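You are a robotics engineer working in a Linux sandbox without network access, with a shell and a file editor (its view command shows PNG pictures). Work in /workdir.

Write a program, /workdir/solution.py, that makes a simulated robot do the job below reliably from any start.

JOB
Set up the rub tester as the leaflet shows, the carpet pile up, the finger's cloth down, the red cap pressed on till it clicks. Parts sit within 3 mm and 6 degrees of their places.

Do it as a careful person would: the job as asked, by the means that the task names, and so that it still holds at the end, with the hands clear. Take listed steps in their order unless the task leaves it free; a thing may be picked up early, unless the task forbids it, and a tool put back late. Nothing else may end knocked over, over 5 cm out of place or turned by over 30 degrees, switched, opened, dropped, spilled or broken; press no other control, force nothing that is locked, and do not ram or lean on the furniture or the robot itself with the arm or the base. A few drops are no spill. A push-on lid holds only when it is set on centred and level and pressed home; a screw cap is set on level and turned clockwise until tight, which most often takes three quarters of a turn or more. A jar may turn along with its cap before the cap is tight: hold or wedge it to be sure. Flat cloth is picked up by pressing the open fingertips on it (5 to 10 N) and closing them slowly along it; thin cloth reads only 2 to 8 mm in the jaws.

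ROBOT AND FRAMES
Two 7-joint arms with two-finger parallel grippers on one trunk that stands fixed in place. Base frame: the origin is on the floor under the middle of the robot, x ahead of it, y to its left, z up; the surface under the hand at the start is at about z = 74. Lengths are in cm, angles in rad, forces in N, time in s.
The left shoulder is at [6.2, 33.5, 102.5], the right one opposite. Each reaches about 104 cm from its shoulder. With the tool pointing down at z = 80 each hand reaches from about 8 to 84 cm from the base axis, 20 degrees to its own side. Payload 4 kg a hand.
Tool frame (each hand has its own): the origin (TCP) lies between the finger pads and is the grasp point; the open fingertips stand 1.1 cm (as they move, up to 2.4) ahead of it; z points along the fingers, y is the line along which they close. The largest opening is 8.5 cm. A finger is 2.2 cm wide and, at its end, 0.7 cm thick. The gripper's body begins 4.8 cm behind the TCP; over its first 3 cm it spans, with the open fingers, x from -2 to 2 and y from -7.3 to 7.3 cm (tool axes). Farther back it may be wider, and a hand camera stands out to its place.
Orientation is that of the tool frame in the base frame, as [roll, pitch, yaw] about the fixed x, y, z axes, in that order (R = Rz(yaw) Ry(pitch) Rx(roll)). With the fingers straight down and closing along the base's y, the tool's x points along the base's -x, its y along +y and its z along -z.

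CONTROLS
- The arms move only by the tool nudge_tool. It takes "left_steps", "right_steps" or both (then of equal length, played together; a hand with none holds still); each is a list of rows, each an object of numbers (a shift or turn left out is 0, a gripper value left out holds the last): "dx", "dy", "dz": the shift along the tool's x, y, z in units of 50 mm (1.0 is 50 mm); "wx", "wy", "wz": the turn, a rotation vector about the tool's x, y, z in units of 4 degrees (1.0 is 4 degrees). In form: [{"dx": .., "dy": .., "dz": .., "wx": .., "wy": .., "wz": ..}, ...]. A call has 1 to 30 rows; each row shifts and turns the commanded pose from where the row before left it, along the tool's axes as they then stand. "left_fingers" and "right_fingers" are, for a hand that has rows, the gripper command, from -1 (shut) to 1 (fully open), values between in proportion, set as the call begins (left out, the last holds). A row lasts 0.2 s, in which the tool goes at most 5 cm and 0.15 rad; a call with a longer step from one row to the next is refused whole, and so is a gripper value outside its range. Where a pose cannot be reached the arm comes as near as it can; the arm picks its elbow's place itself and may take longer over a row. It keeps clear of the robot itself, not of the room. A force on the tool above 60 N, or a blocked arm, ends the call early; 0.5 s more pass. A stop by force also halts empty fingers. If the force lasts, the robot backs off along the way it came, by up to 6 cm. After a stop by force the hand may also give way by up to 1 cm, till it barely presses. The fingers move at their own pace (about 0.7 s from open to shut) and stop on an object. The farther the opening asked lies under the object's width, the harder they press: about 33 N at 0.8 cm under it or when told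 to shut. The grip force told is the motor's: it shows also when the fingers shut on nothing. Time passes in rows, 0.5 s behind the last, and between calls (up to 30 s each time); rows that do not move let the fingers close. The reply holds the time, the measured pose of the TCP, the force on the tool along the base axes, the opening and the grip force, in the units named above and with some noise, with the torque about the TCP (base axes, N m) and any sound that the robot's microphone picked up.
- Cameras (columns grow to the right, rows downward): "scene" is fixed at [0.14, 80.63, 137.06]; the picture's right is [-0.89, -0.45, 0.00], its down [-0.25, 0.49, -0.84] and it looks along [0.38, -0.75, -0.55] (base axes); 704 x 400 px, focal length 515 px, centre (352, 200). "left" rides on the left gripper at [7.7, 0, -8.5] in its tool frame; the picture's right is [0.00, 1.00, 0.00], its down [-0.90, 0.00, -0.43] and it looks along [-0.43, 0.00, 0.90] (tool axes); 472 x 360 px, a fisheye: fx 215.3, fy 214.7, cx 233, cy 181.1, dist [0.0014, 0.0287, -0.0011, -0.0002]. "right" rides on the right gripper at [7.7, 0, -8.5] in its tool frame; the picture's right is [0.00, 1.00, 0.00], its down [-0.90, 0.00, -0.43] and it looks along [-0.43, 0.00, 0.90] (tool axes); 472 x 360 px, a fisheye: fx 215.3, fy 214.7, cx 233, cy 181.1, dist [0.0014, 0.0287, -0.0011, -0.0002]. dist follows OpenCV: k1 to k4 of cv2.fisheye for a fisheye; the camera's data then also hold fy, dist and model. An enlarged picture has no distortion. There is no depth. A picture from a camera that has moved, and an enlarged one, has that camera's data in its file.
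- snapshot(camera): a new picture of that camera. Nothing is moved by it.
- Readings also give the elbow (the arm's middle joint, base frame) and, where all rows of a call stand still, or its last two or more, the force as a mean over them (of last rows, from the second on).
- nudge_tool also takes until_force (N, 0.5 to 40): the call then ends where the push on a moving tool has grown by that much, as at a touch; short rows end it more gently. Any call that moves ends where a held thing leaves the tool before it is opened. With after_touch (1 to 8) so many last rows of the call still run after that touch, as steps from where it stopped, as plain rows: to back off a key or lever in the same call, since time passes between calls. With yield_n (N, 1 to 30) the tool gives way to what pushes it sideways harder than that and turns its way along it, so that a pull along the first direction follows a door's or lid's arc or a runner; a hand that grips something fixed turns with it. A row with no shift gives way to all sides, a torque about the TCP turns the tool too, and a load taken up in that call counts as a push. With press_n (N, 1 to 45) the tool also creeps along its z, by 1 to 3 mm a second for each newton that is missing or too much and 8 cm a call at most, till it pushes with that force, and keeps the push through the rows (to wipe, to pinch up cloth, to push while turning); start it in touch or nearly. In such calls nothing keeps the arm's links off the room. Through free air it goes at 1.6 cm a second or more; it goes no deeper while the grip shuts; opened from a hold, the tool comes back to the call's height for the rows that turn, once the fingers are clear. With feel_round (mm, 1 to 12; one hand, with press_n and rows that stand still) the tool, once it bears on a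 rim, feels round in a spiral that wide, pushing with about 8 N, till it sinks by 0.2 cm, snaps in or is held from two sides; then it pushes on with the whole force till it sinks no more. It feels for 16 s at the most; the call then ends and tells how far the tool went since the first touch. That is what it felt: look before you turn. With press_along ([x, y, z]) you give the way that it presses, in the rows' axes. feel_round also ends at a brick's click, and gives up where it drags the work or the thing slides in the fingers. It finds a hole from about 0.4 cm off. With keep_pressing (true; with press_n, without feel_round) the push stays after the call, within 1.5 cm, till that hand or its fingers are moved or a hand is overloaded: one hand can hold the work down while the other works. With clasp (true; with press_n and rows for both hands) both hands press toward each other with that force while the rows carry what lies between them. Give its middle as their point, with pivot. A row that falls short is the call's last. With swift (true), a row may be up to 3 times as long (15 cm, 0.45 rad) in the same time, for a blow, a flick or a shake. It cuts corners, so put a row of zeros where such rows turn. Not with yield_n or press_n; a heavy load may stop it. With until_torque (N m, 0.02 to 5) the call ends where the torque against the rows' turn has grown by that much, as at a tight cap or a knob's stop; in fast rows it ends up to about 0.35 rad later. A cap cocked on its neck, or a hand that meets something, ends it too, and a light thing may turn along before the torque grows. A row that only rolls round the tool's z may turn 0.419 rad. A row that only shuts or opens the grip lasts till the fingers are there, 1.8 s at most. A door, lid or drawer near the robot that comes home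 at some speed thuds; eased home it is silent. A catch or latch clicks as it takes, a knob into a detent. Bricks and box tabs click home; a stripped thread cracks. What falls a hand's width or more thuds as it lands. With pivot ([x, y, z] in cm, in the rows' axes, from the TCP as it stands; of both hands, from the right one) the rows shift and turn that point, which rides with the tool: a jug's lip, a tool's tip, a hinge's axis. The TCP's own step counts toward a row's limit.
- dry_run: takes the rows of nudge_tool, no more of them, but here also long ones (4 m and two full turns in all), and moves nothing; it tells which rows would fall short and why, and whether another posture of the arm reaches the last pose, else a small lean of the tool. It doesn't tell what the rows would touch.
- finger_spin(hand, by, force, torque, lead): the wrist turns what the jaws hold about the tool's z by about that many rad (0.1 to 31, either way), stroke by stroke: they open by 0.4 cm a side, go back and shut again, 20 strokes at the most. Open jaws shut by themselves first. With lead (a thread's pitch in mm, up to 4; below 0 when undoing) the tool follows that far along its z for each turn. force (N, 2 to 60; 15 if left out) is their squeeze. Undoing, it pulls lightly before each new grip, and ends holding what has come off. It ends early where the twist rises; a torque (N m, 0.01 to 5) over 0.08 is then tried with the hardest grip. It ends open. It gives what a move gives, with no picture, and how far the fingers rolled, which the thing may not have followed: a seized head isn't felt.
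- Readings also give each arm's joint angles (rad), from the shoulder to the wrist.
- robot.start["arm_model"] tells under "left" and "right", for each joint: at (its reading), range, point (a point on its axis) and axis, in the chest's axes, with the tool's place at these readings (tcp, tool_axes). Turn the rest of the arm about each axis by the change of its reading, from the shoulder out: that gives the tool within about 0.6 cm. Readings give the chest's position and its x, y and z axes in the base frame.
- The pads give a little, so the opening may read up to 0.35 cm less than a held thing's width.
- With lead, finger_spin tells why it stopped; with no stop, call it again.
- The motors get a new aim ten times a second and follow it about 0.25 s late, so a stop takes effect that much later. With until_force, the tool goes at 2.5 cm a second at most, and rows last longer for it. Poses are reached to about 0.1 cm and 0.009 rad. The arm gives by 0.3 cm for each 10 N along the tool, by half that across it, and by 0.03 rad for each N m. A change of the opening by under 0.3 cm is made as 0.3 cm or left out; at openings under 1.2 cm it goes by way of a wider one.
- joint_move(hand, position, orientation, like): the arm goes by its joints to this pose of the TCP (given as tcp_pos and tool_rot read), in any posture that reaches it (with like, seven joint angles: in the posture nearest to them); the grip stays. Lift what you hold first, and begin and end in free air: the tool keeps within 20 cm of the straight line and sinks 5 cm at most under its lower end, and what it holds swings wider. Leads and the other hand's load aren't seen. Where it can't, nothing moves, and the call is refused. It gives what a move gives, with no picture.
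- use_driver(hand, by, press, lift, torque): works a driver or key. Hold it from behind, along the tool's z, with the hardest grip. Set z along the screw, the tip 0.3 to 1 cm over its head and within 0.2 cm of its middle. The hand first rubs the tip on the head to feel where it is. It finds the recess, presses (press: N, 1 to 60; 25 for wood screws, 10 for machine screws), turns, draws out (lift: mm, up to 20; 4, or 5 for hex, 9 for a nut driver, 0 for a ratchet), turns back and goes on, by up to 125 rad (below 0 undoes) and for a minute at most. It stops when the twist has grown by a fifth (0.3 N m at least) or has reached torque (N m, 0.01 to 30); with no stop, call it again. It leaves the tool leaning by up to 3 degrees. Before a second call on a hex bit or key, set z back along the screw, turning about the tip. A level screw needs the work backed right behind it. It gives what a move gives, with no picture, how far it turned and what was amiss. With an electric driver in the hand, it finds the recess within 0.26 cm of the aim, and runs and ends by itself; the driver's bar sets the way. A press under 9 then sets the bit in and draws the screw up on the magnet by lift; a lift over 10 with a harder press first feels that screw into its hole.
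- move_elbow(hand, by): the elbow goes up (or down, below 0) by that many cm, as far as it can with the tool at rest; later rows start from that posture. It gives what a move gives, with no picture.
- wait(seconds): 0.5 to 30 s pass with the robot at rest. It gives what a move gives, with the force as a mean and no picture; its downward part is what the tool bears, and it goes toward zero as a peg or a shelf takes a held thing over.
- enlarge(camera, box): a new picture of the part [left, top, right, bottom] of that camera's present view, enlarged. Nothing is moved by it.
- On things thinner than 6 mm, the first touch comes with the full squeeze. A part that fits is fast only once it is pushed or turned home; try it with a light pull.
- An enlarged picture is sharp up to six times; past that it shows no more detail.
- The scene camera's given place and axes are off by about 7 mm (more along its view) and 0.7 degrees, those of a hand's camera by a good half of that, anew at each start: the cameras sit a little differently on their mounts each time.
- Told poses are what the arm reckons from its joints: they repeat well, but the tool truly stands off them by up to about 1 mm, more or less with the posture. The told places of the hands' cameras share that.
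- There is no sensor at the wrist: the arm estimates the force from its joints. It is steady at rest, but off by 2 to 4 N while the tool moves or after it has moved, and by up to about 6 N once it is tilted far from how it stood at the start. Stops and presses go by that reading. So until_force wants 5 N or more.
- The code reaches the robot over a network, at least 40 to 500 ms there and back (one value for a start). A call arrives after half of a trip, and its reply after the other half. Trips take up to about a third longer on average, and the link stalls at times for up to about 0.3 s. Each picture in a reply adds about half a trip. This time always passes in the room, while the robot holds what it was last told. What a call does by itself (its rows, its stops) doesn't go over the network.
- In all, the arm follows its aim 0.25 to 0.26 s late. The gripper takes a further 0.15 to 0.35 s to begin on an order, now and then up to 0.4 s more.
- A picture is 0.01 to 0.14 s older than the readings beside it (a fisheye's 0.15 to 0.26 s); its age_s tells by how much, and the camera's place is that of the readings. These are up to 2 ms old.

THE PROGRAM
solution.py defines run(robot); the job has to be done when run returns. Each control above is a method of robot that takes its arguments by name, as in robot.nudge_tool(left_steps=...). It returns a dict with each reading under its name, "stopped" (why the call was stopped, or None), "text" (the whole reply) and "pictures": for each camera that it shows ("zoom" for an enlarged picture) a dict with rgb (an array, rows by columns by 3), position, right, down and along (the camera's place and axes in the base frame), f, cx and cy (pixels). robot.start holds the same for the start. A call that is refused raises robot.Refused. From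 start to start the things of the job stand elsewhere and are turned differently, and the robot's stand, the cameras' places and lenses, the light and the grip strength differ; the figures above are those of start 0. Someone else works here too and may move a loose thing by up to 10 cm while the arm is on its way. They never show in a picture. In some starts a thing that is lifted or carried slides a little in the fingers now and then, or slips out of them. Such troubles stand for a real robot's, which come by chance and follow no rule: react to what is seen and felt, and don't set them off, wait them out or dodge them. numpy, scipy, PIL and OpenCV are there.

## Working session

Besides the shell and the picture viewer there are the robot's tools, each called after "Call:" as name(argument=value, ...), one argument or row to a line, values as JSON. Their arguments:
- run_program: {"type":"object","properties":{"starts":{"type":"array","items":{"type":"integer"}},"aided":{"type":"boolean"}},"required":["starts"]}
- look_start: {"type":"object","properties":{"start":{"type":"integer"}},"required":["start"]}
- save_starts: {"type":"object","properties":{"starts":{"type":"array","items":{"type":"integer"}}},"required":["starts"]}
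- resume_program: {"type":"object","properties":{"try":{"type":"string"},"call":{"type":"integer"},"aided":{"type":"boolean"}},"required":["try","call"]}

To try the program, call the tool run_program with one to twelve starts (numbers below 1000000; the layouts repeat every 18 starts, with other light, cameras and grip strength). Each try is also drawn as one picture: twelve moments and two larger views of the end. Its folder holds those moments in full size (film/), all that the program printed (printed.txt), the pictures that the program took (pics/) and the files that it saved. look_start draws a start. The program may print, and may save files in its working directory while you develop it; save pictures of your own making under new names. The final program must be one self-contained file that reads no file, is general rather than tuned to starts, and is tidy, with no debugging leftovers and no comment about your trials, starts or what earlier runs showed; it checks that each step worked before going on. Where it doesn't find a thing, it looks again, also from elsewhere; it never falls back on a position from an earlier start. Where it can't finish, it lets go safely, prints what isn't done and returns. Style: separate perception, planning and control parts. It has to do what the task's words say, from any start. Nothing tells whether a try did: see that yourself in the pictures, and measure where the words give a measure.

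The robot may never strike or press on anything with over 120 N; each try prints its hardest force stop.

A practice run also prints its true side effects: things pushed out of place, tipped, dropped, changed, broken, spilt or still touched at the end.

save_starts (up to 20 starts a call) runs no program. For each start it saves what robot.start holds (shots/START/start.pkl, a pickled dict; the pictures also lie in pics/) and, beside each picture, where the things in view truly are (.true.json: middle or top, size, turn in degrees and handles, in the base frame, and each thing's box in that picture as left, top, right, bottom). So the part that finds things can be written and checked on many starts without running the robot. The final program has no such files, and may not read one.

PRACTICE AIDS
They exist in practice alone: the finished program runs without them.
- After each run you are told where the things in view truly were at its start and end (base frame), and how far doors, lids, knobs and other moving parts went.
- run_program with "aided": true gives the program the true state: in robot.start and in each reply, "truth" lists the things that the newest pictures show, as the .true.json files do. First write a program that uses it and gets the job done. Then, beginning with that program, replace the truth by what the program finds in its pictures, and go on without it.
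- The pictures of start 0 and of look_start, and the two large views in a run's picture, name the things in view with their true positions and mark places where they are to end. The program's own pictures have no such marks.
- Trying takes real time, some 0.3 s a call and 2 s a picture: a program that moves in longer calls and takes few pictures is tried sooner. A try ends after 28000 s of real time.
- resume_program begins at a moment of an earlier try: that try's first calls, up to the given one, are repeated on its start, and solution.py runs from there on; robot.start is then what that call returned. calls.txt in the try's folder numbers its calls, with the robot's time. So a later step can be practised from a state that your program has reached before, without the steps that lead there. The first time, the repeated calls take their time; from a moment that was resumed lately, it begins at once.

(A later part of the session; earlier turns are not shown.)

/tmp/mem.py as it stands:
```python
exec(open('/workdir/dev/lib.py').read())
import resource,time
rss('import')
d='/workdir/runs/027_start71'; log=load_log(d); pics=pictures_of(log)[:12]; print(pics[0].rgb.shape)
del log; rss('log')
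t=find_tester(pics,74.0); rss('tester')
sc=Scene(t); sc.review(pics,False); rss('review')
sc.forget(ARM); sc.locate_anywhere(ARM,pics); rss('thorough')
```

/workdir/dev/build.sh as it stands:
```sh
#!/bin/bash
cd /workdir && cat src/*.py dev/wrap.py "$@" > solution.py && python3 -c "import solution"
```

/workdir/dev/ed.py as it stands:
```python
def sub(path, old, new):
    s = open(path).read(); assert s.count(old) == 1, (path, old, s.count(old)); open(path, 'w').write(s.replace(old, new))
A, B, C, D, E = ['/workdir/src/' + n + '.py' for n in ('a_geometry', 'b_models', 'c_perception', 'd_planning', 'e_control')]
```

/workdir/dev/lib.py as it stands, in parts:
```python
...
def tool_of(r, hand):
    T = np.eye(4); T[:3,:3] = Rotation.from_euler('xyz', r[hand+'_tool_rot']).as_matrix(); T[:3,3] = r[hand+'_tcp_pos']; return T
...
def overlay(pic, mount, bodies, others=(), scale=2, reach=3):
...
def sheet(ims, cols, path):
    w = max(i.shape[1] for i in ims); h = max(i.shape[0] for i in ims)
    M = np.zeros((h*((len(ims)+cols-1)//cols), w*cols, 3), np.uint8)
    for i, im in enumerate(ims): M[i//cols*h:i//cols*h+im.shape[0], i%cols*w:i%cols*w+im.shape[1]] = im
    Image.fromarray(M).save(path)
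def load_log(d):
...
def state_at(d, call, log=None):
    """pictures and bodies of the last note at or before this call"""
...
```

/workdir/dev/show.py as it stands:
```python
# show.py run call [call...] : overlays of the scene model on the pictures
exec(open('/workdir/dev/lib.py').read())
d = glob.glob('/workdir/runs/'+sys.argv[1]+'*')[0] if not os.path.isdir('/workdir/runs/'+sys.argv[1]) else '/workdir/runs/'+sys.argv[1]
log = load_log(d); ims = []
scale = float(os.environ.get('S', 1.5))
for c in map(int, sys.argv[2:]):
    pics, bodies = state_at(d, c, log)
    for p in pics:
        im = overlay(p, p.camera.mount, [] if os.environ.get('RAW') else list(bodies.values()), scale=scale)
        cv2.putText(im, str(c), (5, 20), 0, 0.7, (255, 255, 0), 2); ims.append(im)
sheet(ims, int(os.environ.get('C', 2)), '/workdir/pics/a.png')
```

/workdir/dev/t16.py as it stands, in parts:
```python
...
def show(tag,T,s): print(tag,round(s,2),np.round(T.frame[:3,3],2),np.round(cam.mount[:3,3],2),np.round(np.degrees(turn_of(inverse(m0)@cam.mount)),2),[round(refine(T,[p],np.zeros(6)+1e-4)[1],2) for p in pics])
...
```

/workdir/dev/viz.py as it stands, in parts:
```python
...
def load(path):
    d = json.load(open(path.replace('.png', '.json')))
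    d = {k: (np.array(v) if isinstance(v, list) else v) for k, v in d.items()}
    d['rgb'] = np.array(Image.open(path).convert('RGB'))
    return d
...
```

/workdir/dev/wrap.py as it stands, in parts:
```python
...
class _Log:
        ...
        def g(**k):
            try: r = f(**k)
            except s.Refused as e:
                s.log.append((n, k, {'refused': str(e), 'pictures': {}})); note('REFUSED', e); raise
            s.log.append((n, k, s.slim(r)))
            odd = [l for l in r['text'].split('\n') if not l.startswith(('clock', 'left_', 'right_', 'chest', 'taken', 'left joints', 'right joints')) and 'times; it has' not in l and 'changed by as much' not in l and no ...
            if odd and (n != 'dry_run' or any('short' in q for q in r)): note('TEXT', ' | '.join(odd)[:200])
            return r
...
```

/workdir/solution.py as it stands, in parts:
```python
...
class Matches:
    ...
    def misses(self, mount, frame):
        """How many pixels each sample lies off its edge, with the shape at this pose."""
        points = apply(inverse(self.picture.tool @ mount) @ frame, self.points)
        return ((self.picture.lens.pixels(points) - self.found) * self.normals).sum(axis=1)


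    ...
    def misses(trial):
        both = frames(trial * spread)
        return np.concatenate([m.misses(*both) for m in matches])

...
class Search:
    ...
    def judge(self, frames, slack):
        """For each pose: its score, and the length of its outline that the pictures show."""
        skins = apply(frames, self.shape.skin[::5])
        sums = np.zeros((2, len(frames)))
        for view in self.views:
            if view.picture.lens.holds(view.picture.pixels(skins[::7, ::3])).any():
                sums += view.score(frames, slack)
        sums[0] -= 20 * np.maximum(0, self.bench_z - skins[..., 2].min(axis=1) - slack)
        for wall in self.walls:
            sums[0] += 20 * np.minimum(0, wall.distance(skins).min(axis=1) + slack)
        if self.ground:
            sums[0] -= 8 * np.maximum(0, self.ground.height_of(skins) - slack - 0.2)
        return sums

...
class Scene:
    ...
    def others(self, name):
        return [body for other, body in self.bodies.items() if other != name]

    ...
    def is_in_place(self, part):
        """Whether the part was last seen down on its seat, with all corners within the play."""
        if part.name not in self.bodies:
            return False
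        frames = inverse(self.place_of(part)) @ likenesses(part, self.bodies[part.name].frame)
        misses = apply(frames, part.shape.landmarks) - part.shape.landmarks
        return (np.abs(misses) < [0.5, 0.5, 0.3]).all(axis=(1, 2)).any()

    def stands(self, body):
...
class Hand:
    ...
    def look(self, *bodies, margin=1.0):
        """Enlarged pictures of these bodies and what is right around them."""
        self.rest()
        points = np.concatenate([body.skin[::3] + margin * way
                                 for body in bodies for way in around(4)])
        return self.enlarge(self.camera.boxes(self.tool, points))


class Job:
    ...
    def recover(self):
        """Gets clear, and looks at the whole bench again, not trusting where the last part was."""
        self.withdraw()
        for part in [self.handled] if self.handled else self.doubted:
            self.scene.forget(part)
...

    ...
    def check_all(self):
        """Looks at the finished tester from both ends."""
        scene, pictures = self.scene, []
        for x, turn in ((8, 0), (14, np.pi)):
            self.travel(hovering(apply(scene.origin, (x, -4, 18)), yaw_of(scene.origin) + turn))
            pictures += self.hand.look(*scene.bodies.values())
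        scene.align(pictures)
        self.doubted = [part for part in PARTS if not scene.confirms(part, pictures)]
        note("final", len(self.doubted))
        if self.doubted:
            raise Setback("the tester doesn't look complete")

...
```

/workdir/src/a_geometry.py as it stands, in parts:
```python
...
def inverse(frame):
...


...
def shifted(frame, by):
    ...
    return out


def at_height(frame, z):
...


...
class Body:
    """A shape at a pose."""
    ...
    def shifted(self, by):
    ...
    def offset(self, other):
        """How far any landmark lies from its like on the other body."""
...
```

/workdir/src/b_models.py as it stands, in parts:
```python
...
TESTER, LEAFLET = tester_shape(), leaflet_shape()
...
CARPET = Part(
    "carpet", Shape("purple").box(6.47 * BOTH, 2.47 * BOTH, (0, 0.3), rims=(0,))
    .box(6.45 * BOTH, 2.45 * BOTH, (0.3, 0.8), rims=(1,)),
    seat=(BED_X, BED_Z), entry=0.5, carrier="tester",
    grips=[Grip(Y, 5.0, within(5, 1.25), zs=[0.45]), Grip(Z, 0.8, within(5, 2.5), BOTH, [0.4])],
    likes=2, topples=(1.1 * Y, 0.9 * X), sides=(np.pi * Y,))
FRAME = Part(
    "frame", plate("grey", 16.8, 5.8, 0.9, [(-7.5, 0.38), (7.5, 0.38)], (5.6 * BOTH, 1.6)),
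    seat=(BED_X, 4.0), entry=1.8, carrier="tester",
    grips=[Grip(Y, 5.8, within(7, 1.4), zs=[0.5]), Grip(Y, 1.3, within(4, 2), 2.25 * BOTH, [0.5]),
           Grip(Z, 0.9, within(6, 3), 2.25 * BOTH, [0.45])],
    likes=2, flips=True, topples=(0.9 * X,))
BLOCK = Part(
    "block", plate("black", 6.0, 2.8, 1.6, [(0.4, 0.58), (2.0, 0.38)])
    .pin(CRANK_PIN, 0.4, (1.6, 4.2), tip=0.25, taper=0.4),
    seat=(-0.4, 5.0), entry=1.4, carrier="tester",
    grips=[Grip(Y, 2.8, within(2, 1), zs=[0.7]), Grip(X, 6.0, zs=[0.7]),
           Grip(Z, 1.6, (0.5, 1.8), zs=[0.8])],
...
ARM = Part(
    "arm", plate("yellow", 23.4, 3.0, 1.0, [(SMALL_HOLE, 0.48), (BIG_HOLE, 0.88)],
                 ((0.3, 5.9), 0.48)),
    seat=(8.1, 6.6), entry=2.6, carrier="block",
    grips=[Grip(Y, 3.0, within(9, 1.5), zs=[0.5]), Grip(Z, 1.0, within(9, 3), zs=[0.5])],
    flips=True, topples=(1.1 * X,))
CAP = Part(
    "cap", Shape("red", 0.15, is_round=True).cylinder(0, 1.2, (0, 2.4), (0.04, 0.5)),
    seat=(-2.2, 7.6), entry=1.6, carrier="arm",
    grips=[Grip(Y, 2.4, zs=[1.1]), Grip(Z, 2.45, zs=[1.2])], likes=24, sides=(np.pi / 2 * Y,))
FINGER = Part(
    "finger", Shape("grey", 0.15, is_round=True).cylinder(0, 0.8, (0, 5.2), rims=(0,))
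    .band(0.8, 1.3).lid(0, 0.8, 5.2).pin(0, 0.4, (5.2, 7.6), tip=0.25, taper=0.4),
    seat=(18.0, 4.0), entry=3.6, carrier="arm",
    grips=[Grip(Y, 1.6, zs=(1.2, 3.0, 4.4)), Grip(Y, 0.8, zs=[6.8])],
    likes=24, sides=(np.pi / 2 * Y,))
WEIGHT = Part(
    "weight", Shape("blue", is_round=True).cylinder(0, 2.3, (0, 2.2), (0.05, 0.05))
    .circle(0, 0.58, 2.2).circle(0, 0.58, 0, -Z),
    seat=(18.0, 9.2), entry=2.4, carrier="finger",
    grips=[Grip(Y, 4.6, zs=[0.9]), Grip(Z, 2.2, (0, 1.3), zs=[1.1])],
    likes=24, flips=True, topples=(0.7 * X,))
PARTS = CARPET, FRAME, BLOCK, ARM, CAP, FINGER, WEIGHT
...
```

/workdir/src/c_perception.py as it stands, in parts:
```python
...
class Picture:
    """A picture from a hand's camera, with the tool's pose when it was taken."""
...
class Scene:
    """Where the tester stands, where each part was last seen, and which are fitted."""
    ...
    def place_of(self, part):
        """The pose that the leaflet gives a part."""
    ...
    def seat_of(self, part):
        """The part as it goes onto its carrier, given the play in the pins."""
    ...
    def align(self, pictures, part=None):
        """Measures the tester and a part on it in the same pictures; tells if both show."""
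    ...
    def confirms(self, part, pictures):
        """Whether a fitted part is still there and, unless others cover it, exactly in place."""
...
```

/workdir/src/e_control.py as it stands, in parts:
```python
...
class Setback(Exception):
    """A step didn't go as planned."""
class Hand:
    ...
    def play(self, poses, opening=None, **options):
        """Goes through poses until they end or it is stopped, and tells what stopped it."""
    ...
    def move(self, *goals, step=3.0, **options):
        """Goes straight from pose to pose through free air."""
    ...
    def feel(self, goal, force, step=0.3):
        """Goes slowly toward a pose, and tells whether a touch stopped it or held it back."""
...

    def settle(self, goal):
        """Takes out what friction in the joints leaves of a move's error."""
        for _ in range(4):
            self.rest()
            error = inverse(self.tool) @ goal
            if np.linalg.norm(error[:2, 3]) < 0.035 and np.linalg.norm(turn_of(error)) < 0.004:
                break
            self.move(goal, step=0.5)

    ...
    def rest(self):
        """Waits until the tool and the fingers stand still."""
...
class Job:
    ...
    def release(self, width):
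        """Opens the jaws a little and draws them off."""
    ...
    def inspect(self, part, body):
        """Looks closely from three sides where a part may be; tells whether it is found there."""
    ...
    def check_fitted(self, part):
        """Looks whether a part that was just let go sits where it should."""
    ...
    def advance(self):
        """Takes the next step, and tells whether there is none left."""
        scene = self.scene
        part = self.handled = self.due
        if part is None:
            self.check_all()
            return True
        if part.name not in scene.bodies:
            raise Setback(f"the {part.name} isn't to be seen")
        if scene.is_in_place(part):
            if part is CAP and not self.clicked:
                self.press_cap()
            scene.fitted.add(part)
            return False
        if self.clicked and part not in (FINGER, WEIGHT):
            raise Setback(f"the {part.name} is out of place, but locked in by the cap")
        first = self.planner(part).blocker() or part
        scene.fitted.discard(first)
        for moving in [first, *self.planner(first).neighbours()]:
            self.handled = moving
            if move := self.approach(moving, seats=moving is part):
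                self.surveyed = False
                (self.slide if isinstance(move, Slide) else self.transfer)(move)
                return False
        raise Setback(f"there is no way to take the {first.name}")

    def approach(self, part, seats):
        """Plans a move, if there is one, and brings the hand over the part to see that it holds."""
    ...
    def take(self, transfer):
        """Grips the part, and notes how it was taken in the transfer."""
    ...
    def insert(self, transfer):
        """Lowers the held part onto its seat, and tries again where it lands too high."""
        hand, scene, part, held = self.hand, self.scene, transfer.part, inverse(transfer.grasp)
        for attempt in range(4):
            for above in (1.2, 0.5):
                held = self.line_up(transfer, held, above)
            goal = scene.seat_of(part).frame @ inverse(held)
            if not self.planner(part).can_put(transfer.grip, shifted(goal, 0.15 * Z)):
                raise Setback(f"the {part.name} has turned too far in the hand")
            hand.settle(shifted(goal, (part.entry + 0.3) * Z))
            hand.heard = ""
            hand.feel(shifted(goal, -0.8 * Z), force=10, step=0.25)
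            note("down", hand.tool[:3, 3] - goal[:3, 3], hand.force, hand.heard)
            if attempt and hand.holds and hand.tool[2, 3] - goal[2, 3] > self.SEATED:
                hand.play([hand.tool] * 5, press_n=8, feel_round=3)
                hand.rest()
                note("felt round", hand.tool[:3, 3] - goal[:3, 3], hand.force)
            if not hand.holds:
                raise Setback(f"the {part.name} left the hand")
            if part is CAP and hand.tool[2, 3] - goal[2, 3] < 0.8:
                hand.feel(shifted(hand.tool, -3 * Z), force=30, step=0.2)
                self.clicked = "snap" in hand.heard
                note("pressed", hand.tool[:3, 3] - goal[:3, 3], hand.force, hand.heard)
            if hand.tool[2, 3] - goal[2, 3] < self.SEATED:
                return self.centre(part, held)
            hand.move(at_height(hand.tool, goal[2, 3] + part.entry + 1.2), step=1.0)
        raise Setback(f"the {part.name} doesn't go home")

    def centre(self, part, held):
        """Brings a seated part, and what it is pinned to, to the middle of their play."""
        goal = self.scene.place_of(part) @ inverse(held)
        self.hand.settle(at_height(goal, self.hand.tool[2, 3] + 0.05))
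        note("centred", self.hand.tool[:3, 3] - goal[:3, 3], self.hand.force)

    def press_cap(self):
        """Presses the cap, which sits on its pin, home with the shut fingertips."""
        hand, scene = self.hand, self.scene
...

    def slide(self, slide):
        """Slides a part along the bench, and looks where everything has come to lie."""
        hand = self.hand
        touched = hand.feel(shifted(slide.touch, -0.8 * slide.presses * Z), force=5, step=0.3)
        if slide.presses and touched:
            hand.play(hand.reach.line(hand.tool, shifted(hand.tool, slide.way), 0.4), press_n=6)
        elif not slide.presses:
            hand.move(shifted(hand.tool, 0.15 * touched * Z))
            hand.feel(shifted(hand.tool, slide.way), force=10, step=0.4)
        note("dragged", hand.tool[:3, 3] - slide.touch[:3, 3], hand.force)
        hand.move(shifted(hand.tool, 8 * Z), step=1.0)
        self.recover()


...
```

```bash
cd /workdir; python3 - <<'EOF'
import pickle,numpy as np
log=pickle.load(open('/workdir/runs/027_start77/log.pkl','rb'))
for i in range(344,388):
    n,k,r=log[i]
    if n!='wait' or log[i+1][0]!='wait': print(i,n[:5],len(k.get('left_steps',[])),{a:b for a,b in k.items() if 'steps' not in a and a not in('seconds','camera','box')}, r.get('left_tcp_pos',''), r.get('left_tool_rot',''), r.get('left_wrist_force',''), r.get('stopped') and r['stopped'][:22] or '', r.get('heard',''))
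EOF
S=1.3 C=2 python3 dev/show.py 027_start77 347 363
```

```text
344 nudge 1 {} [68.63, 9.25, 88.35] [3.133, 0.0, 1.569] [-0.1, -0.4, -0.2]  
345 wait 0 {} [68.62, 9.24, 88.33] [3.132, 0.0, 1.567] [-0.1, -0.4, -0.3]  
346 enlar 0 {}     
347 enlar 0 {}     
348 nudge 1 {} [68.74, 9.21, 88.04] [3.136, -0.012, 1.568] [0.6, 0.0, -1.8]  
350 wait 0 {} [68.73, 9.24, 88.08] [3.138, -0.012, 1.568] [0.1, -0.3, -2.1]  
351 nudge 1 {} [68.75, 9.27, 88.18] [3.14, -0.003, 1.578] [0.8, -0.5, -2.8]  
352 wait 0 {} [68.73, 9.25, 88.16] [3.14, -0.003, 1.576] [0.7, -0.4, -2.9]  
353 nudge 1 {} [68.64, 9.26, 88.14] [3.138, -0.012, 1.567] [1.0, -0.8, -1.4]  
354 wait 0 {} [68.65, 9.27, 88.12] [3.138, -0.01, 1.567] [1.0, -0.9, -1.3]  
355 nudge 1 {} [68.65, 9.28, 88.12] [3.138, -0.01, 1.567] [1.0, -0.7, -1.4]  
356 nudge 19 {'until_force': 10} [68.7, 9.13, 86.61] [3.133, -0.004, 1.573] [1.2, -1.6, 0.1] stopped in row 11 (lef 
358 wait 0 {} [68.73, 9.21, 86.64] [3.133, -0.005, 1.574] [1.3, -1.0, -0.1]  
359 nudge 3 {} [68.64, 9.28, 88.93] [3.133, -0.005, 1.574] [0.4, 0.3, -2.5]  
360 nudge 1 {} [68.74, 9.19, 89.05] [3.14, -0.009, 1.575] [0.9, -1.2, -1.6]  
361 wait 0 {} [68.73, 9.18, 89.05] [3.14, -0.009, 1.575] [0.9, -1.1, -1.4]  
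362 enlar 0 {}     
363 enlar 0 {}     
364 nudge 1 {} [68.69, 9.27, 88.4] [3.129, 0.016, 1.566] [1.7, 1.2, -1.2]  
365 wait 0 {} [68.69, 9.29, 88.37] [3.129, 0.014, 1.566] [1.3, 1.1, -1.4]  
366 enlar 0 {}     
367 enlar 0 {}     
368 nudge 1 {} [68.65, 9.25, 88.06] [3.14, 0.012, 1.574] [0.0, -0.4, -0.6]  
369 wait 0 {} [68.67, 9.25, 88.09] [3.138, 0.012, 1.574] [-0.2, -0.2, -0.5]  
370 nudge 1 {} [68.73, 9.29, 88.19] [3.129, 0.014, 1.574] [-0.3, -0.3, -1.9]  
371 wait 0 {} [68.72, 9.29, 88.16] [3.129, 0.014, 1.574] [0.0, -0.1, -1.8]  
372 nudge 1 {} [68.68, 9.22, 88.07] [3.14, 0.01, 1.574] [0.1, 0.3, -2.2]  
374 wait 0 {} [68.71, 9.22, 88.12] [3.138, 0.012, 1.574] [0.2, 0.4, -2.2]  
375 nudge 1 {} [68.63, 9.38, 88.14] [3.129, 0.016, 1.566] [0.9, 0.3, -2.7]  
376 nudge 19 {'until_force': 10} [68.69, 9.22, 86.62] [3.133, 0.012, 1.573] [-0.4, -0.3, 1.3] stopped in row 10 (lef 
377 wait 0 {} [68.69, 9.23, 86.62] [3.135, 0.012, 1.573] [-0.3, -0.3, 1.0]  
378 nudge 5 {'press_n': 8, 'feel_round': 3} [68.55, 9.31, 84.31] [3.138, 0.0, 1.574] [1.8, 0.6, -0.4] stopped in row 5 (left 
379 wait 0 {} [68.55, 9.3, 84.31] [3.138, 0.0, 1.574] [1.7, 1.0, -0.3]  
380 nudge 1 {} [68.44, 9.33, 84.29] [3.133, 0.012, 1.574] [1.1, -0.4, -1.0]  
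381 wait 0 {} [68.43, 9.33, 84.29] [3.133, 0.01, 1.574] [0.9, -0.7, -0.9]  
382 nudge 1 {} [68.46, 9.38, 84.34] [3.135, 0.012, 1.573] [2.6, -2.0, -2.3]  
384 wait 0 {} [68.5, 9.42, 84.36] [3.133, 0.012, 1.574] [2.5, -1.6, -1.9]  
385 nudge 1 {} [68.46, 9.45, 84.43] [3.133, 0.012, 1.566] [1.1, -0.9, -1.6]  
386 wait 0 {} [68.44, 9.44, 84.4] [3.133, 0.012, 1.566] [1.0, -0.4, -1.7]  
387 nudge 1 {} [68.4, 9.34, 84.36] [3.133, 0.011, 1.574] [1.4, 0.3, -1.2]  
```

View /workdir/pics/a.png

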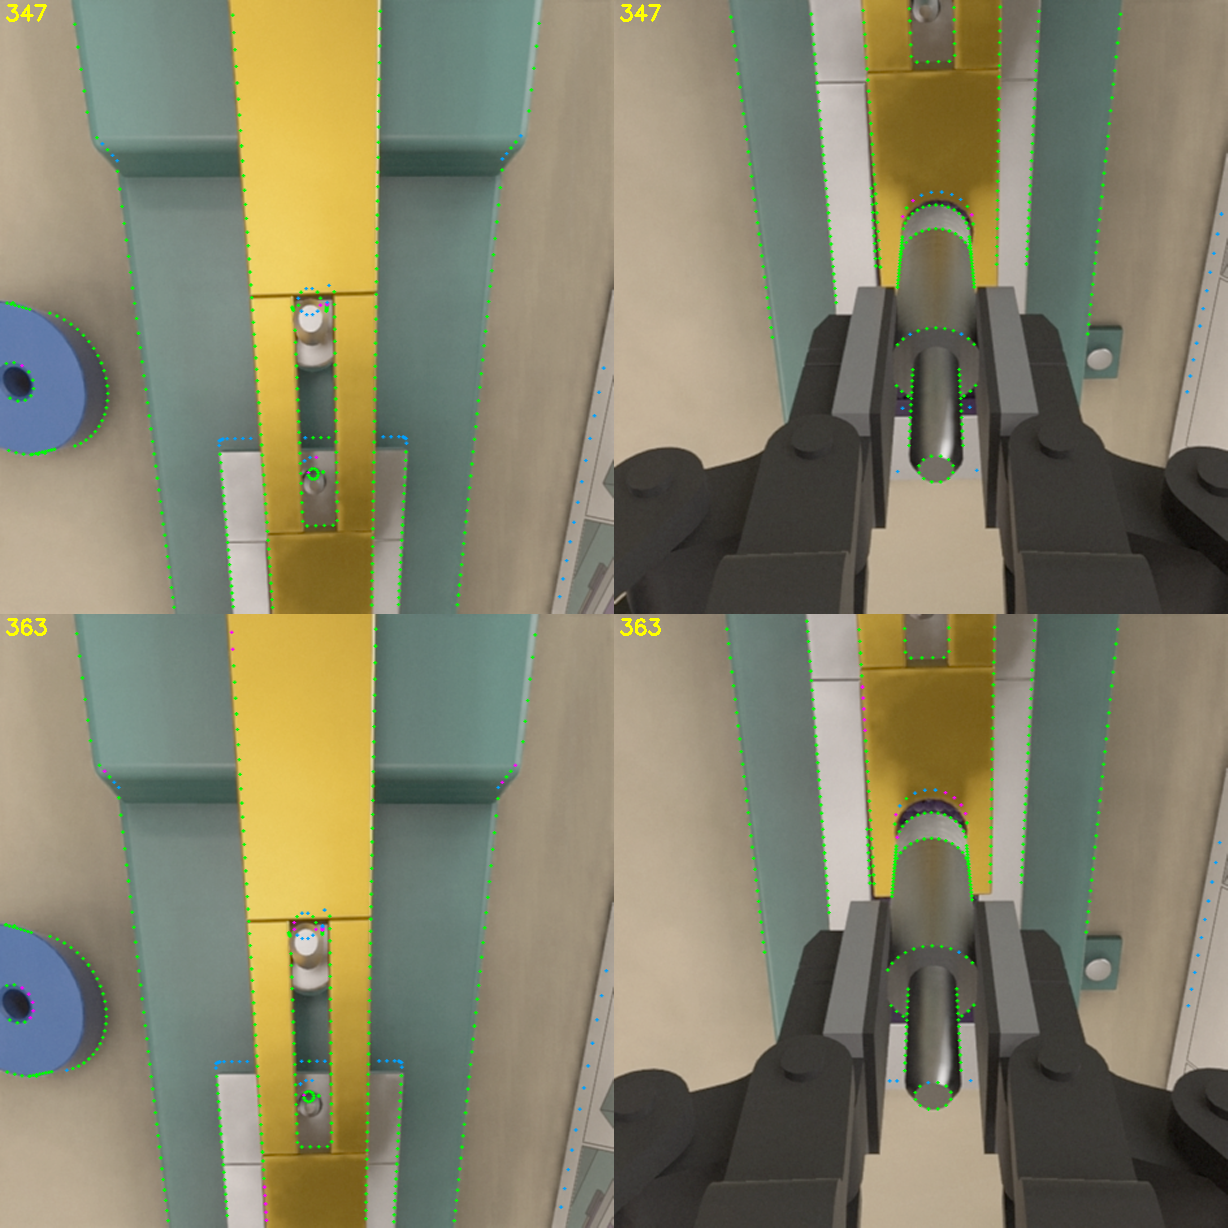

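```bash
cd /workdir; cat dev/resume.py; cat dev/h_drop.py; python3 - <<'EOF'
import glob,re,collections
R=collections.defaultdict(list)
for f in sorted(glob.glob('/workdir/runs/0[12]*/notes.txt')):
    for l in open(f):
        w=l.split()
        if len(w)>2 and w[1]=='plan': part=w[2]
        if len(w)>2 and w[1]=='down':
            n=[list(map(float,x.split())) for x in re.findall(r'\[([-0-9. ]*)\]',l)]
            R[part].append((n[0][2],f.split('/')[-2]))
for k,v in R.items(): print(k,len(v),[x for x in v if x[0]>0.28])
EOF
```

```text
# resume.py run call : builds a solution that goes on from the scene as noted at that call
exec(open('/workdir/dev/lib.py').read())
import subprocess
run,call=sys.argv[1],int(sys.argv[2])
f=[f for f in pickle.load(open(f'/workdir/runs/{run}/fits.pkl','rb')) if f['call']<=call][-1]
st=pickle.load(open(f'/workdir/runs/{run}/log.pkl','rb'))[0][2]
pic={k:(np.asarray(v).tolist() if not isinstance(v,str) else v) for k,v in st['pictures']['left'].items()}
open('/tmp/h.py','w').write(f'''
_STATE = {dict(mount=f['mount'].tolist(),tint=f['tint'].tolist(),bodies={n:b.tolist() for n,b in f['bodies'].items()},pic=pic)!r}
def _prepare(self):
    cam = self.hand.camera; cam.mount = np.array(_STATE['mount']); cam.bench_tint = np.array(_STATE['tint'])
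    shapes = dict(tester=TESTER, leaflet=LEAFLET, **{{p.name: p.shape for p in PARTS}})
    bodies = {{n: Body(shapes[n], np.array(b)) for n, b in _STATE['bodies'].items()}}
    self.scene = Scene(bodies['tester']); self.scene.bodies.update(bodies)
    for p in PARTS:
        if not self.scene.is_in_place(p): break
        self.scene.fitted.add(p)
    self.clicked = CAP in self.scene.fitted; self.handled = self.due
    self.recover()
Job.prepare = _prepare
_hand_init = Hand.__init__
def _hi(s, robot, side):
    robot.start.setdefault('arm_model', {{side: dict(point=v['point'], range=v['range']) for side, v in {({s:dict(point=np.asarray(v['point']).tolist(),range=np.asarray(v['range']).tolist()) for s,v in st['arm_model'].items()})!r}.items()}})
    robot.start.setdefault('chest position', {np.asarray(st['chest position']).tolist()!r})
    robot.start['pictures'].setdefault(side, dict(_STATE['pic'], rgb=np.zeros((360, 472, 3), np.uint8)))
    _hand_init(s, robot, side)
Hand.__init__ = _hi
''')
subprocess.run(['/workdir/dev/build.sh','/tmp/h.py'])

# practice only: lets go of parts on purpose, to practise the recovery
import os as _os
_rng = np.random.default_rng(int(_time.time() * 1000) % 2**31)
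_DROPS = Counter(); _WHICH = WHICH; _TIMES = TIMES
_carry = Job.carry
def _dropping_carry(self, transfer, goal):
    hand, part, held = self.hand, transfer.part, inverse(transfer.grasp)
    if self.carried is None or not transfer.seats or part.name not in _WHICH or _DROPS[part] >= _TIMES:
        return _carry(self, transfer, goal)
    _DROPS[part] += 1
    self.scene.bodies[part.name] = Body(part.shape, hand.tool @ held)
    planner = self.planner(part)
    if planner.way_out().any(): _DROPS[part] -= 1; return _carry(self, transfer, goal)
    points = np.r_[apply(held, part.shape.skin), hand_points(transfer.grip.width)]
    lifted, *onward = planner.passage(hand.tool, goal, points, self.scene.bench_z, margin=1.5)
    u = _rng.random(); wide = min(8.5, transfer.grip.width + 0.7)
    hand.move(lifted, step=1.5)
    if u < 0.15 or len(onward) < 5:
        pass
    elif u < 0.8:
        k = int(np.clip(len(onward) * _rng.uniform(0.25, 1.0), 3, len(onward) - 1))
        if k > 3: hand.move(*onward[:k - 3], step=2.5)
        hand.play(hand._lines(onward[k - 3:k + 1], 2.5), opening=wide)
    else:
        hand.move(*onward, step=2.5)
        hand.move(shifted(goal, (part.entry + 1.2) * Z + np.r_[_rng.normal(0, 0.25, 2), 0]), step=1.0)
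    hand.jaws(wide)
    raise Setback(f"DROPPED {part.name}")
Job.carry = _dropping_carry
Job.MOST_TRIES = 10
carpet 70 [(0.57, '010_start2'), (0.38, '010_start3'), (0.88, '010_start4'), (0.36, '019_start50'), (0.39, '019_start51'), (0.4, '019_start53'), (0.52, '020_start50'), (0.55, '020_start50'), (0.62, '024_start58'), (0.39, '024_start63'), (0.64, '026_start65')]
frame 62 [(0.87, '016_start2')]
block 60 [(1.5, '020_start52'), (1.51, '020_start52')]
arm 61 [(0.55, '020_start50'), (0.53, '020_start50'), (0.34, '020_start50')]
cap 55 []
finger 51 [(0.3, '018_start49'), (2.41, '027_start77'), (2.39, '027_start77')]
weight 51 []
```

```bash
cd /workdir; cat > /tmp/e.py <<'EOF'
exec(open('/workdir/dev/ed.py').read())
sub(E, '''    def settle(self, goal):
        """Takes out what friction in the joints leaves of a move's error."""
        for _ in range(4):
''', '''    def settle(self, goal, rounds=4):
        """Takes out what friction in the joints leaves of a move's error."""
        for _ in range(rounds):
''')
sub(E, '''            if hand.tool[2, 3] - goal[2, 3] < self.SEATED:
                return self.centre(part, held)
''', '''            if hand.tool[2, 3] - goal[2, 3] < self.SEATED:
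                break
''')
sub(E, '''        raise Setback(f"the {part.name} doesn't go home")

    def centre(self, part, held):
        """Brings a seated part, and what it is pinned to, to the middle of their play."""
        goal = self.scene.place_of(part) @ inverse(held)
        self.hand.settle(at_height(goal, self.hand.tool[2, 3] + 0.05))
''', '''        else:
            raise Setback(f"the {part.name} doesn't go home")
        if part is not CAP:
            self.centre(part, held)

    def centre(self, part, held):
        """Eases a seated part, and what it is pinned to, toward the middle of their play."""
        goal = self.scene.place_of(part) @ inverse(held)
        self.hand.settle(at_height(goal, self.hand.tool[2, 3] + 0.05), rounds=2)
''')
sub(E, '''        if self.clicked and part not in (FINGER, WEIGHT):
            raise Setback(f"the {part.name} is out of place, but locked in by the cap")
''', '''        if self.clicked and part in (CARPET, FRAME):
            raise Setback(f"the {part.name} is out of place, but locked in by the cap")
        if self.clicked and part in (BLOCK, ARM, CAP):
            self.reseat_crank()
            return False
''')
sub(E, '''    def slide(self, slide):
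''', '''    def reseat_crank(self):
        """Sets the block back on the spindle by the cap, which has locked the arm to it."""
        hand, scene = self.hand, self.scene
        scene.fitted -= {BLOCK, ARM, CAP}
        seat = scene.seat_of(CAP)
        near = self.inspect(CAP, seat) and scene.bodies[CAP.name].offset(seat) < 4
        transfer = near and self.approach(CAP, seats=True)
        if not (isinstance(transfer, Transfer) and transfer.seats):
            raise Setback("the crank has come off the spindle, and can't be taken by the cap")
        self.take(transfer)
        self.carried = None
        goal = seat.frame @ transfer.grasp
        above = shifted(goal, (BLOCK.entry + 0.5) * Z)
        hand.move(at_height(hand.tool, above[2, 3]), above, step=0.5)
        hand.settle(above, rounds=2)
        hand.feel(shifted(goal, -0.8 * Z), force=8, step=0.25)
        note("down", hand.tool[:3, 3] - goal[:3, 3], hand.force)
        for _ in range(2):
            if hand.holds and hand.tool[2, 3] - goal[2, 3] > self.SEATED:
                hand.play([hand.tool] * 5, press_n=8, feel_round=6)
                hand.rest()
                note("felt round", hand.tool[:3, 3] - goal[:3, 3], hand.force)
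        self.release(transfer.grip.width)
        for part in (BLOCK, ARM):
            scene.bodies[part.name] = scene.seat_of(part)
        self.check_fitted(CAP)
        self.check_fitted(ARM)

    def slide(self, slide):
''')
EOF
python3 /tmp/e.py
cat > /tmp/q.py <<'EOF'
exec(open('/workdir/dev/lib.py').read())
for run in sys.argv[1:]:
    d='/workdir/runs/'+run; log=load_log(d); F=pickle.load(open(d+'/fits.pkl','rb'))
    f=[f for f in F if f['what'].startswith('final')][0]; g=[f for f in F if f['what']=='fitted weight'][0]
    pics,bodies=state_at(d,f['call'],log); cam=pics[0].camera; ps=[]
    for i in range(g['call']+1,f['call']+1):
        n,k,r=log[i]
        if 'left_tcp_pos' in r: last=r
        if n=='enlarge': ps.append(Picture(r['pictures']['zoom'],cam,tool_of(last,'left'),last['left_opening']))
    sc=Scene(Body(TESTER,F[0]['bodies']['tester'])); sc.bodies['leaflet']=bodies['leaflet']
    for p in PARTS: sc.bodies[p.name]=Body(p.shape,sc.place_of(p)); sc.fitted.add(p)
    out=[]
    def note(*a):
        if a[0].strip()=='measure': out.append(f'{a[1]} {a[2]:.2f} {a[3].round(2)}')
    sc.align(ps); print(run,[p.name for p in PARTS if not sc.confirms(p,ps)],out)
    if run.endswith('77'): sheet([overlay(p,cam.mount,list(sc.bodies.values()),scale=1.2) for p in ps],2,'/workdir/pics/a.png')
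EOF
python3 /tmp/q.py 027_start77 027_start71 027_start73 023_start64 023_start67
```

```text
027_start77 ['arm', 'cap'] ['tester 0.90 [ 0.   -0.07 -0.03]', 'frame 0.95 [20.49  0.07  4.09]', 'arm 0.97 [8.08 0.14 6.63]', 'cap 0.50 [-2.24  0.05  7.62]', 'weight 0.99 [17.65  0.03  9.26]']
027_start71 [] ['tester 0.93 [-0.01 -0.05 -0.03]', 'frame 0.97 [2.056e+01 1.000e-02 4.040e+00]', 'arm 0.99 [8.02 0.01 6.6 ]', 'cap 0.95 [-2.25  0.03  7.64]', 'weight 0.96 [17.96 -0.    9.21]']
027_start73 [] ['tester 0.93 [-0.01 -0.02 -0.03]', 'frame 0.95 [2.057e+01 1.000e-02 4.050e+00]', 'arm 0.99 [8.08 0.07 6.55]', 'cap 0.99 [-2.2   0.02  7.65]', 'weight 0.97 [17.94  0.02  9.21]']
023_start64 [] ['tester 0.94 [-0.   -0.02 -0.04]', 'frame 0.97 [20.52  0.03  4.05]', 'arm 0.99 [8.1  0.03 6.54]', 'cap 0.99 [-2.23 -0.04  7.67]', 'weight 0.97 [17.99 -0.02  9.25]']
023_start67 [] ['tester 0.95 [ 0.   -0.05 -0.03]', 'frame 0.94 [2.051e+01 1.000e-02 4.080e+00]', 'arm 0.98 [8.1  0.02 6.6 ]', 'cap 0.92 [-2.22 -0.04  7.64]', 'weight 0.98 [17.97 -0.    9.23]']
```

View /workdir/pics/a.png

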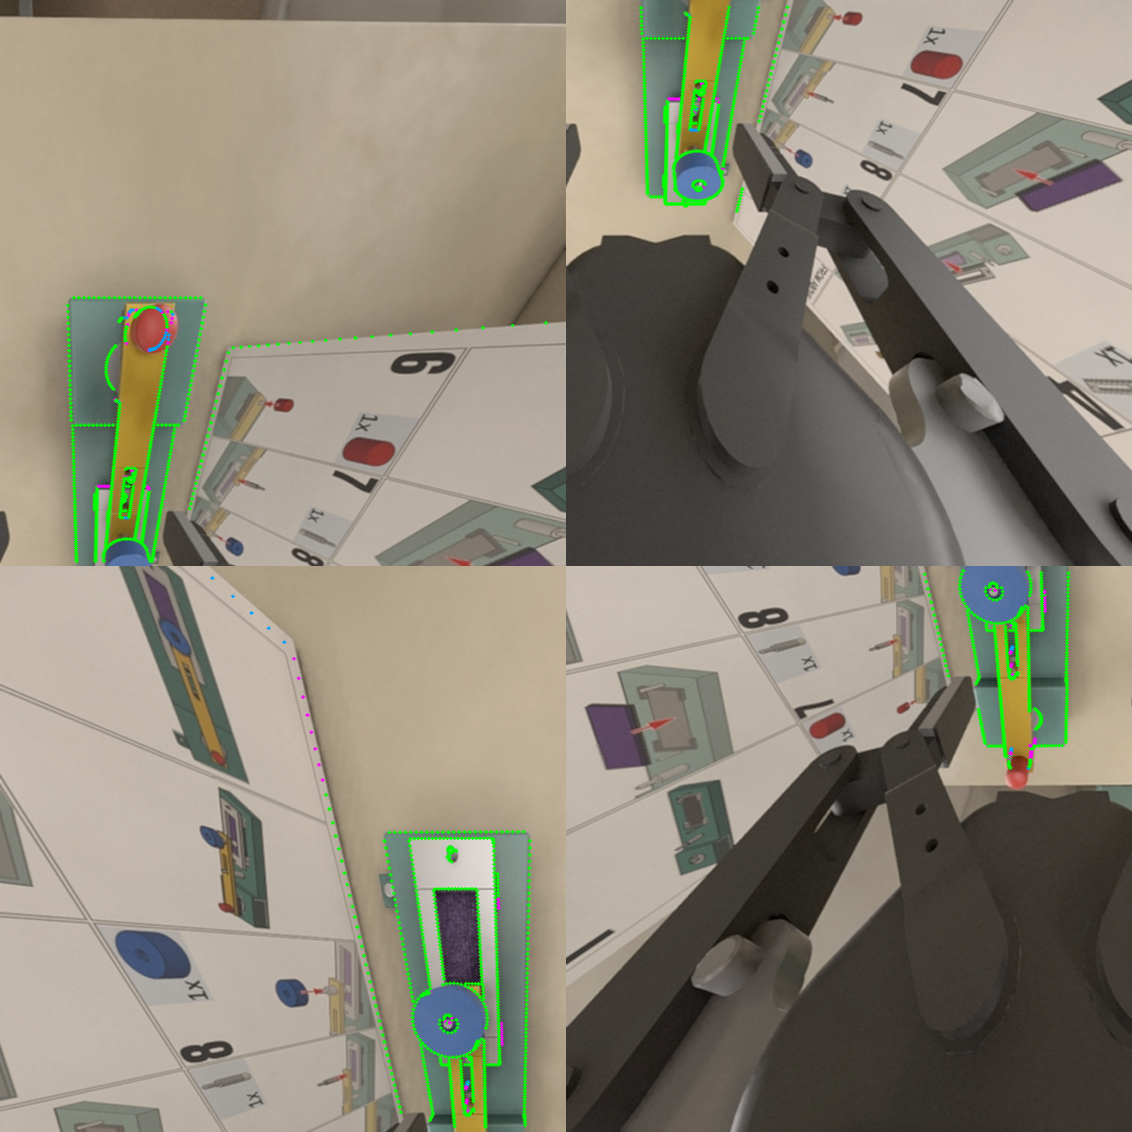

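```bash
cd /workdir; cat > /tmp/e.py <<'EOF'
exec(open('/workdir/dev/ed.py').read())
sub(E, '''            pictures += self.hand.look(*scene.bodies.values())
''', '''            pictures += self.hand.look(*scene.others("leaflet"))
''')
sub(C, '''        """Whether the part was last seen down on its seat, with all corners within the play."""
''', '''        """Whether the part was last seen down on its seat, within 3 mm and square to it."""
''')
sub(C, '''        return (np.abs(misses) < [0.5, 0.5, 0.3]).all(axis=(1, 2)).any()
''', '''        centred = np.linalg.norm(misses.mean(axis=1)[:, :2], axis=1) < 0.3
        return (centred & (np.abs(misses) < [0.5, 0.5, 0.3]).all(axis=(1, 2))).any()
''')
sub(C, '''        """For each pose: its score, and the length of its outline that the pictures show."""
''', '''        """For each pose: its score, and the length of its outline that the pictures show."""
        if len(frames) > 700:
            return np.hstack([self.judge(half, slack) for half in np.array_split(frames, 2)])
''')
EOF
python3 /tmp/e.py; python3 /tmp/mem.py
python3 - <<'EOF'
s=open('/workdir/dev/resume.py').read()
s=s.replace("self.clicked = CAP in self.scene.fitted; self.handled = self.due\n    self.recover()","self.clicked = CAP in self.scene.fitted; self.handled = self.due\n    if {bool(os.environ.get('ALL'))}:\n        for p in PARTS: self.scene.bodies[p.name] = Body(p.shape, self.scene.place_of(p)); self.scene.fitted.add(p)\n        self.clicked = True; self.handled = None; return\n    self.recover()")
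s=s.replace("self.scene = Scene(bodies['tester']); self.scene.bodies.update(bodies)","self.scene = Scene(Body(TESTER, np.array({pickle.load(open(f'/workdir/runs/{run}/fits.pkl','rb'))[0]['bodies']['tester'].tolist()}))); self.scene.bodies.update(dict(bodies, tester=self.scene.calibrated))")
open('/workdir/dev/resume.py','w').write(s)
EOF
ALL=1 python3 dev/resume.py 027_start77 453; tail -25 solution.py | cut -c1-150
```

```text
import 85 MB peak 85 now 1
(472, 472, 3)
log 150 MB peak 150 now 2
tester 397 MB peak 389 now 8
review 443 MB peak 399 now 28
thorough 447 MB peak 401 now 40
    s.force = np.array(reply[f"{s.side}_wrist_force"]); return _hread(s, reply)
Hand._read = _hr

_STATE = {'mount': [[-0.0020449908345128425, -0.9014291199861637, -0.4329218863183718, 7.491632847483461], [0.9999979085459726, -0.001830314292241222,
def _prepare(self):
    cam = self.hand.camera; cam.mount = np.array(_STATE['mount']); cam.bench_tint = np.array(_STATE['tint'])
    shapes = dict(tester=TESTER, leaflet=LEAFLET, **{p.name: p.shape for p in PARTS})
    bodies = {n: Body(shapes[n], np.array(b)) for n, b in _STATE['bodies'].items()}
    self.scene = Scene(Body(TESTER, np.array([[0.0006167496390655553, 0.9999998098099235, 0.0, 68.45613605257398], [-0.9999998098099235, 0.00061674963
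    for p in PARTS:
        if not self.scene.is_in_place(p): break
        self.scene.fitted.add(p)
    self.clicked = CAP in self.scene.fitted; self.handled = self.due
    if True:
        for p in PARTS: self.scene.bodies[p.name] = Body(p.shape, self.scene.place_of(p)); self.scene.fitted.add(p)
        self.clicked = True; self.handled = None; return
    self.recover()
Job.prepare = _prepare
_hand_init = Hand.__init__
def _hi(s, robot, side):
    robot.start.setdefault('arm_model', {side: dict(point=v['point'], range=v['range']) for side, v in {'left': {'point': [[6.0, 33.0, -12.84], [6.11,
    robot.start.setdefault('chest position', [0.01, 0.0, 102.48])
    robot.start['pictures'].setdefault(side, dict(_STATE['pic'], rgb=np.zeros((360, 472, 3), np.uint8)))
    _hand_init(s, robot, side)
Hand.__init__ = _hi
```

Call:
resume_program(
  try="027_start77",
  call=453,
)

```text
start 77: the program ran to its end; ended at 3867 s after 1304 calls; force stops 0; side effects: none; picture: runs/029_start77/film.png
truly, at the start (base frame, cm): purple carpet specimen middle [63.2, -11.8, 74.5], turned -60.0 degrees; hold-down frame middle [47.3, -1.3, 74.4], turned -121.0 degrees; crank block middle [56.3, 36.5, 76.1], turned -68.0 degrees; rubbing arm middle [43.7, 31.9, 74.5], turned -91.0 degrees; rubbing finger middle [58.2, 11.0, 77.8], turned -77.0 degrees; blue ring weight middle [58.6, 16.9, 75.1], turned -100.0 degrees; red retaining cap middle [49.1, 30.8, 75.2], turned 139.0 degrees; green tube plug middle [43.6, -25.3, 74.7], turned 179.0 degrees
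truly, at the end (base frame, cm): purple carpet specimen middle [68.4, 6.5, 77.5], turned -90.0 degrees; hold-down frame middle [68.4, 6.6, 78.4], turned -90.0 degrees; crank block middle [68.4, 27.5, 81.1], turned -89.0 degrees; rubbing arm middle [68.5, 19.0, 81.1], turned -89.0 degrees; rubbing finger middle [68.7, 9.0, 81.8], turned -80.0 degrees; blue ring weight middle [54.2, 17.6, 75.1], turned 112.0 degrees; red retaining cap middle [68.4, 29.3, 83.0], turned 124.0 degrees; leaflet middle [88.3, 7.9, 87.3], turned -90.0 degrees; blue tube plug middle [47.6, -43.3, 74.7], turned 179.0 degrees; green tube plug middle [43.6, -25.3, 74.7], turned 179.0 degrees; green tube plug middle [51.6, -25.3, 74.7], turned 179.0 degrees; blue tube plug middle [55.6, -43.3, 74.7], turned 179.0 degrees; yellow tube plug middle [59.6, -25.3, 74.7], turned 179.0 degrees
Setback: the tester doesn't look complete
Setback: the finger isn't to be seen
Setback: the finger isn't to be seen
Setback: stopped in row 6 (left hand): the held thing left the tool; the commanded pose is now the measured one
Setback: stopped in row 7 (left hand): the held thing left the tool; the commanded pose is now the measured one
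Setback: stopped in row 8 (left hand): the arm was blocked; the commanded pose is now the measured one
Setback: stopped in row 8 (left hand): the arm was blocked; the commanded pose is now the measured one
Setback: stopped in row 8 (left hand): the arm was blocked; the commanded pose is now the measured one
Setback: stopped in row 7 (left hand): the arm was blocked; the commanded pose is now the measured one
Setback: stopped in row 7 (left hand): the held thing left the tool; the commanded pose is now the measured one
Setback: stopped in row 9 (left hand): the arm was blocked; the commanded pose is now the measured one
Setback: stopped in row 9 (left hand): the arm was blocked; the commanded pose is now the measured one
Setback: stopped in row 5 (left hand): the held thing left the tool; the commanded pose is now the measured one
Setback: stopped in row 9 (left hand): the held thing left the tool; the commanded pose is now the measured one
Setback: stopped in row 5 (left hand): the held thing left the tool; the commanded pose is now the measured one
Setback: there is no way to take the finger
Setback: there is no way to take the finger
Setback: the finger isn't to be seen
Setback: the finger isn't to be seen
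Setback: the finger isn't to be seen
Not done. Still to be fitted: cap, finger, weight
```

```bash
cd /workdir; grep -v "follow\|TEXT the left hand would" runs/029_start77/notes.txt | sed 's/ {.*//' | cut -c1-150 | head -70
```

```text
#9   measure tester 0.97 [-0.001 -0.023 -0.004] [0.000 0.000 0.001]
#9   measure frame 0.99 [20.52 0.07 3.99] [0.000 0.000 0.002]
#9   measure arm 0.80 [8.07 0.12 6.54] [0.000 0.000 -0.030]
#9   measure cap 0.39 [-2.24 -0.06 7.59] [0.000 0.000 -0.001]
#9   measure weight 0.40 [17.87 0.05 9.00] [0.000 0.000 -0.002]
#9 final 3
#9 SETBACK the tester doesn't look complete [64.52 13.11 92.00] 
#41 leaflet 0.89 95.92 228.00 [88.52 7.97 73.98] -90.26
#41 locate cap 0.00 0/0 0.61 -8/44 0.97 24/43
#41    at [-2.07 -0.07 10.51] [0.12 -0.08 0.99]
#41 locate weight 0.00 0/0 1.00 29/82 1.00 30/82
#41    at [17.61 0.03 10.30] [0.00 0.00 1.00]
#41 locate finger 0.00 0/0 0.70 -7/21 0.56 6/30
#41   measure tester 0.91 [0.025 -0.001 0.019] [0.000 0.000 -0.000]
#41   measure block 0.54 [-0.41 0.07 5.00] [0.000 0.000 0.004]
#53 locate cap None 0.26 -6/33 1.00 43/33
#53    at [-2.07 -0.04 10.60] [0.15 -0.00 0.99]
#62 locate weight None 0.28 9/44 1.00 47/44
#62    at [17.60 0.02 10.27] [0.01 0.01 1.00]
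#70 locate finger 0.26 1/15 0.49 -1/4 0.62 3/21
#84 locate finger 0.45 -3/19 0.67 -9/25 0.49 6/53
#84 locate finger 0.00 -0/1 0.67 -9/25 0.52 6/56
#94 locate cap None 0.33 5/33 1.00 42/33
#94    at [-2.09 -0.05 10.61] [0.15 0.01 0.99]
#95 plan cap seat grip 0 at [-0.  0.  3.] lean [9, 0] open 4.6
#98 neighbours
#115 grip 2.36 [-0.01 0.03 0.07] [1.40 0.50 -0.70]
#123 down [-0.03 0.13 1.84] [0.70 -0.80 -2.20]
#124 TEXT the left tool went since the first touch: [0.06, -0.05, -1.76] | stopped in row 5 (left hand): it sank and bears again, or is held from two 
#125 felt round [0.06 0.07 0.09] [-0.10 -0.90 -0.30]
#132   measure tester 0.87 [0.035 -0.016 -0.023] [0.000 0.000 -0.001]
#132   measure cap 1.00 [-2.13 0.06 7.62] [0.000 0.000 0.002]
#132 fitted cap
#136   measure tester 0.87 [-0.027 0.006 -0.009] [0.000 0.000 -0.000]
#136   measure arm 1.00 [8.11 0.00 6.61] [0.000 0.000 -0.010]
#136 fitted arm
#136 SETBACK the finger isn't to be seen [68.53 29.59 89.27] 
#167 leaflet 0.88 100.07 227.20 [88.54 7.97 73.96] -90.27
#167 locate finger 0.60 0/74 0.52 -9/21 0.50 5/36
#167   measure tester 0.92 [-0.030 0.002 0.031] [0.000 0.000 0.001]
#167   measure block 0.96 [-0.35 0.02 5.03] [0.000 0.000 0.001]
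#176 locate finger 0.44 3/21 0.26 -2/4 0.36 3/26
#189 locate finger 0.17 -7/38 0.57 -12/25 0.55 5/53
#189 locate finger 0.16 -6/39 0.57 -12/25 0.57 6/65
#189 SETBACK the finger isn't to be seen [53.97 -4.05 99.03] 
#215 leaflet 0.89 101.94 226.40 [88.56 7.98 73.99] -90.22
#215 locate finger 0.59 0/73 0.60 -9/19 0.78 7/78
#215    at [52.02 -16.88 1.95] [-0.87 -0.02 0.49]
#215   measure tester 0.91 [0.003 0.016 -0.007] [0.000 0.000 0.002]
#215   measure block 0.89 [-0.34 0.02 5.03] [0.000 0.000 0.001]
#216 plan weight REST[ 12. -15.   1.] tilt 0 grip 0 at [ 0.  -0.   2.6] lean [1, 0] open 6.8
#220 neighbours
#222 plan weight REST[ 12. -15.   1.] tilt 0 grip 0 at [-0.4  0.   2.6] lean [6, 15] open 6.8
#226 neighbours
#239 grip 4.56 [0.013 -0.019 -0.024] [-1.00 1.90 -0.70]
#241 TEXT heard: pop | stopped in row 6 (left hand): the held thing left the tool; the commanded pose is now the measured one
#241 SETBACK stopped in row 6 (left hand): the held thing left the tool; the commanded pose is now the measured one [60.67 12.08 84.82] 
#272 leaflet 0.88 83.95 226.40 [88.52 7.98 73.98] -90.19
#272 locate weight 0.00 0/0 0.41 -27/84 0.95 28/82
#272    at [17.62 0.79 10.33] [-0.09 0.17 0.98]
#272   measure tester 0.90 [-0.004 -0.024 -0.016] [0.000 0.000 -0.000]
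#272   measure block 0.90 [-0.40 -0.07 5.03] [0.000 0.000 0.009]
#279 locate weight None 0.18 -18/44 0.99 49/44
#279    at [17.63 0.82 10.34] [-0.06 0.14 0.99]
#280 plan weight REST[ 16. -15.   1.] tilt 0 grip 0 at [0.4 0.  2.6] lean [6, 15] open 6.8
#283 neighbours
#301 grip 4.60 [0.004 -0.054 0.056] [-1.00 -0.30 0.40]
#303 TEXT stopped in row 7 (left hand): the held thing left the tool; the commanded pose is now the measured one
#303 SETBACK stopped in row 7 (left hand): the held thing left the tool; the commanded pose is now the measured one [59.59 10.18 83.74] 
#337 leaflet 0.89 97.61 227.20 [88.53 8.00 73.97] -90.32
```

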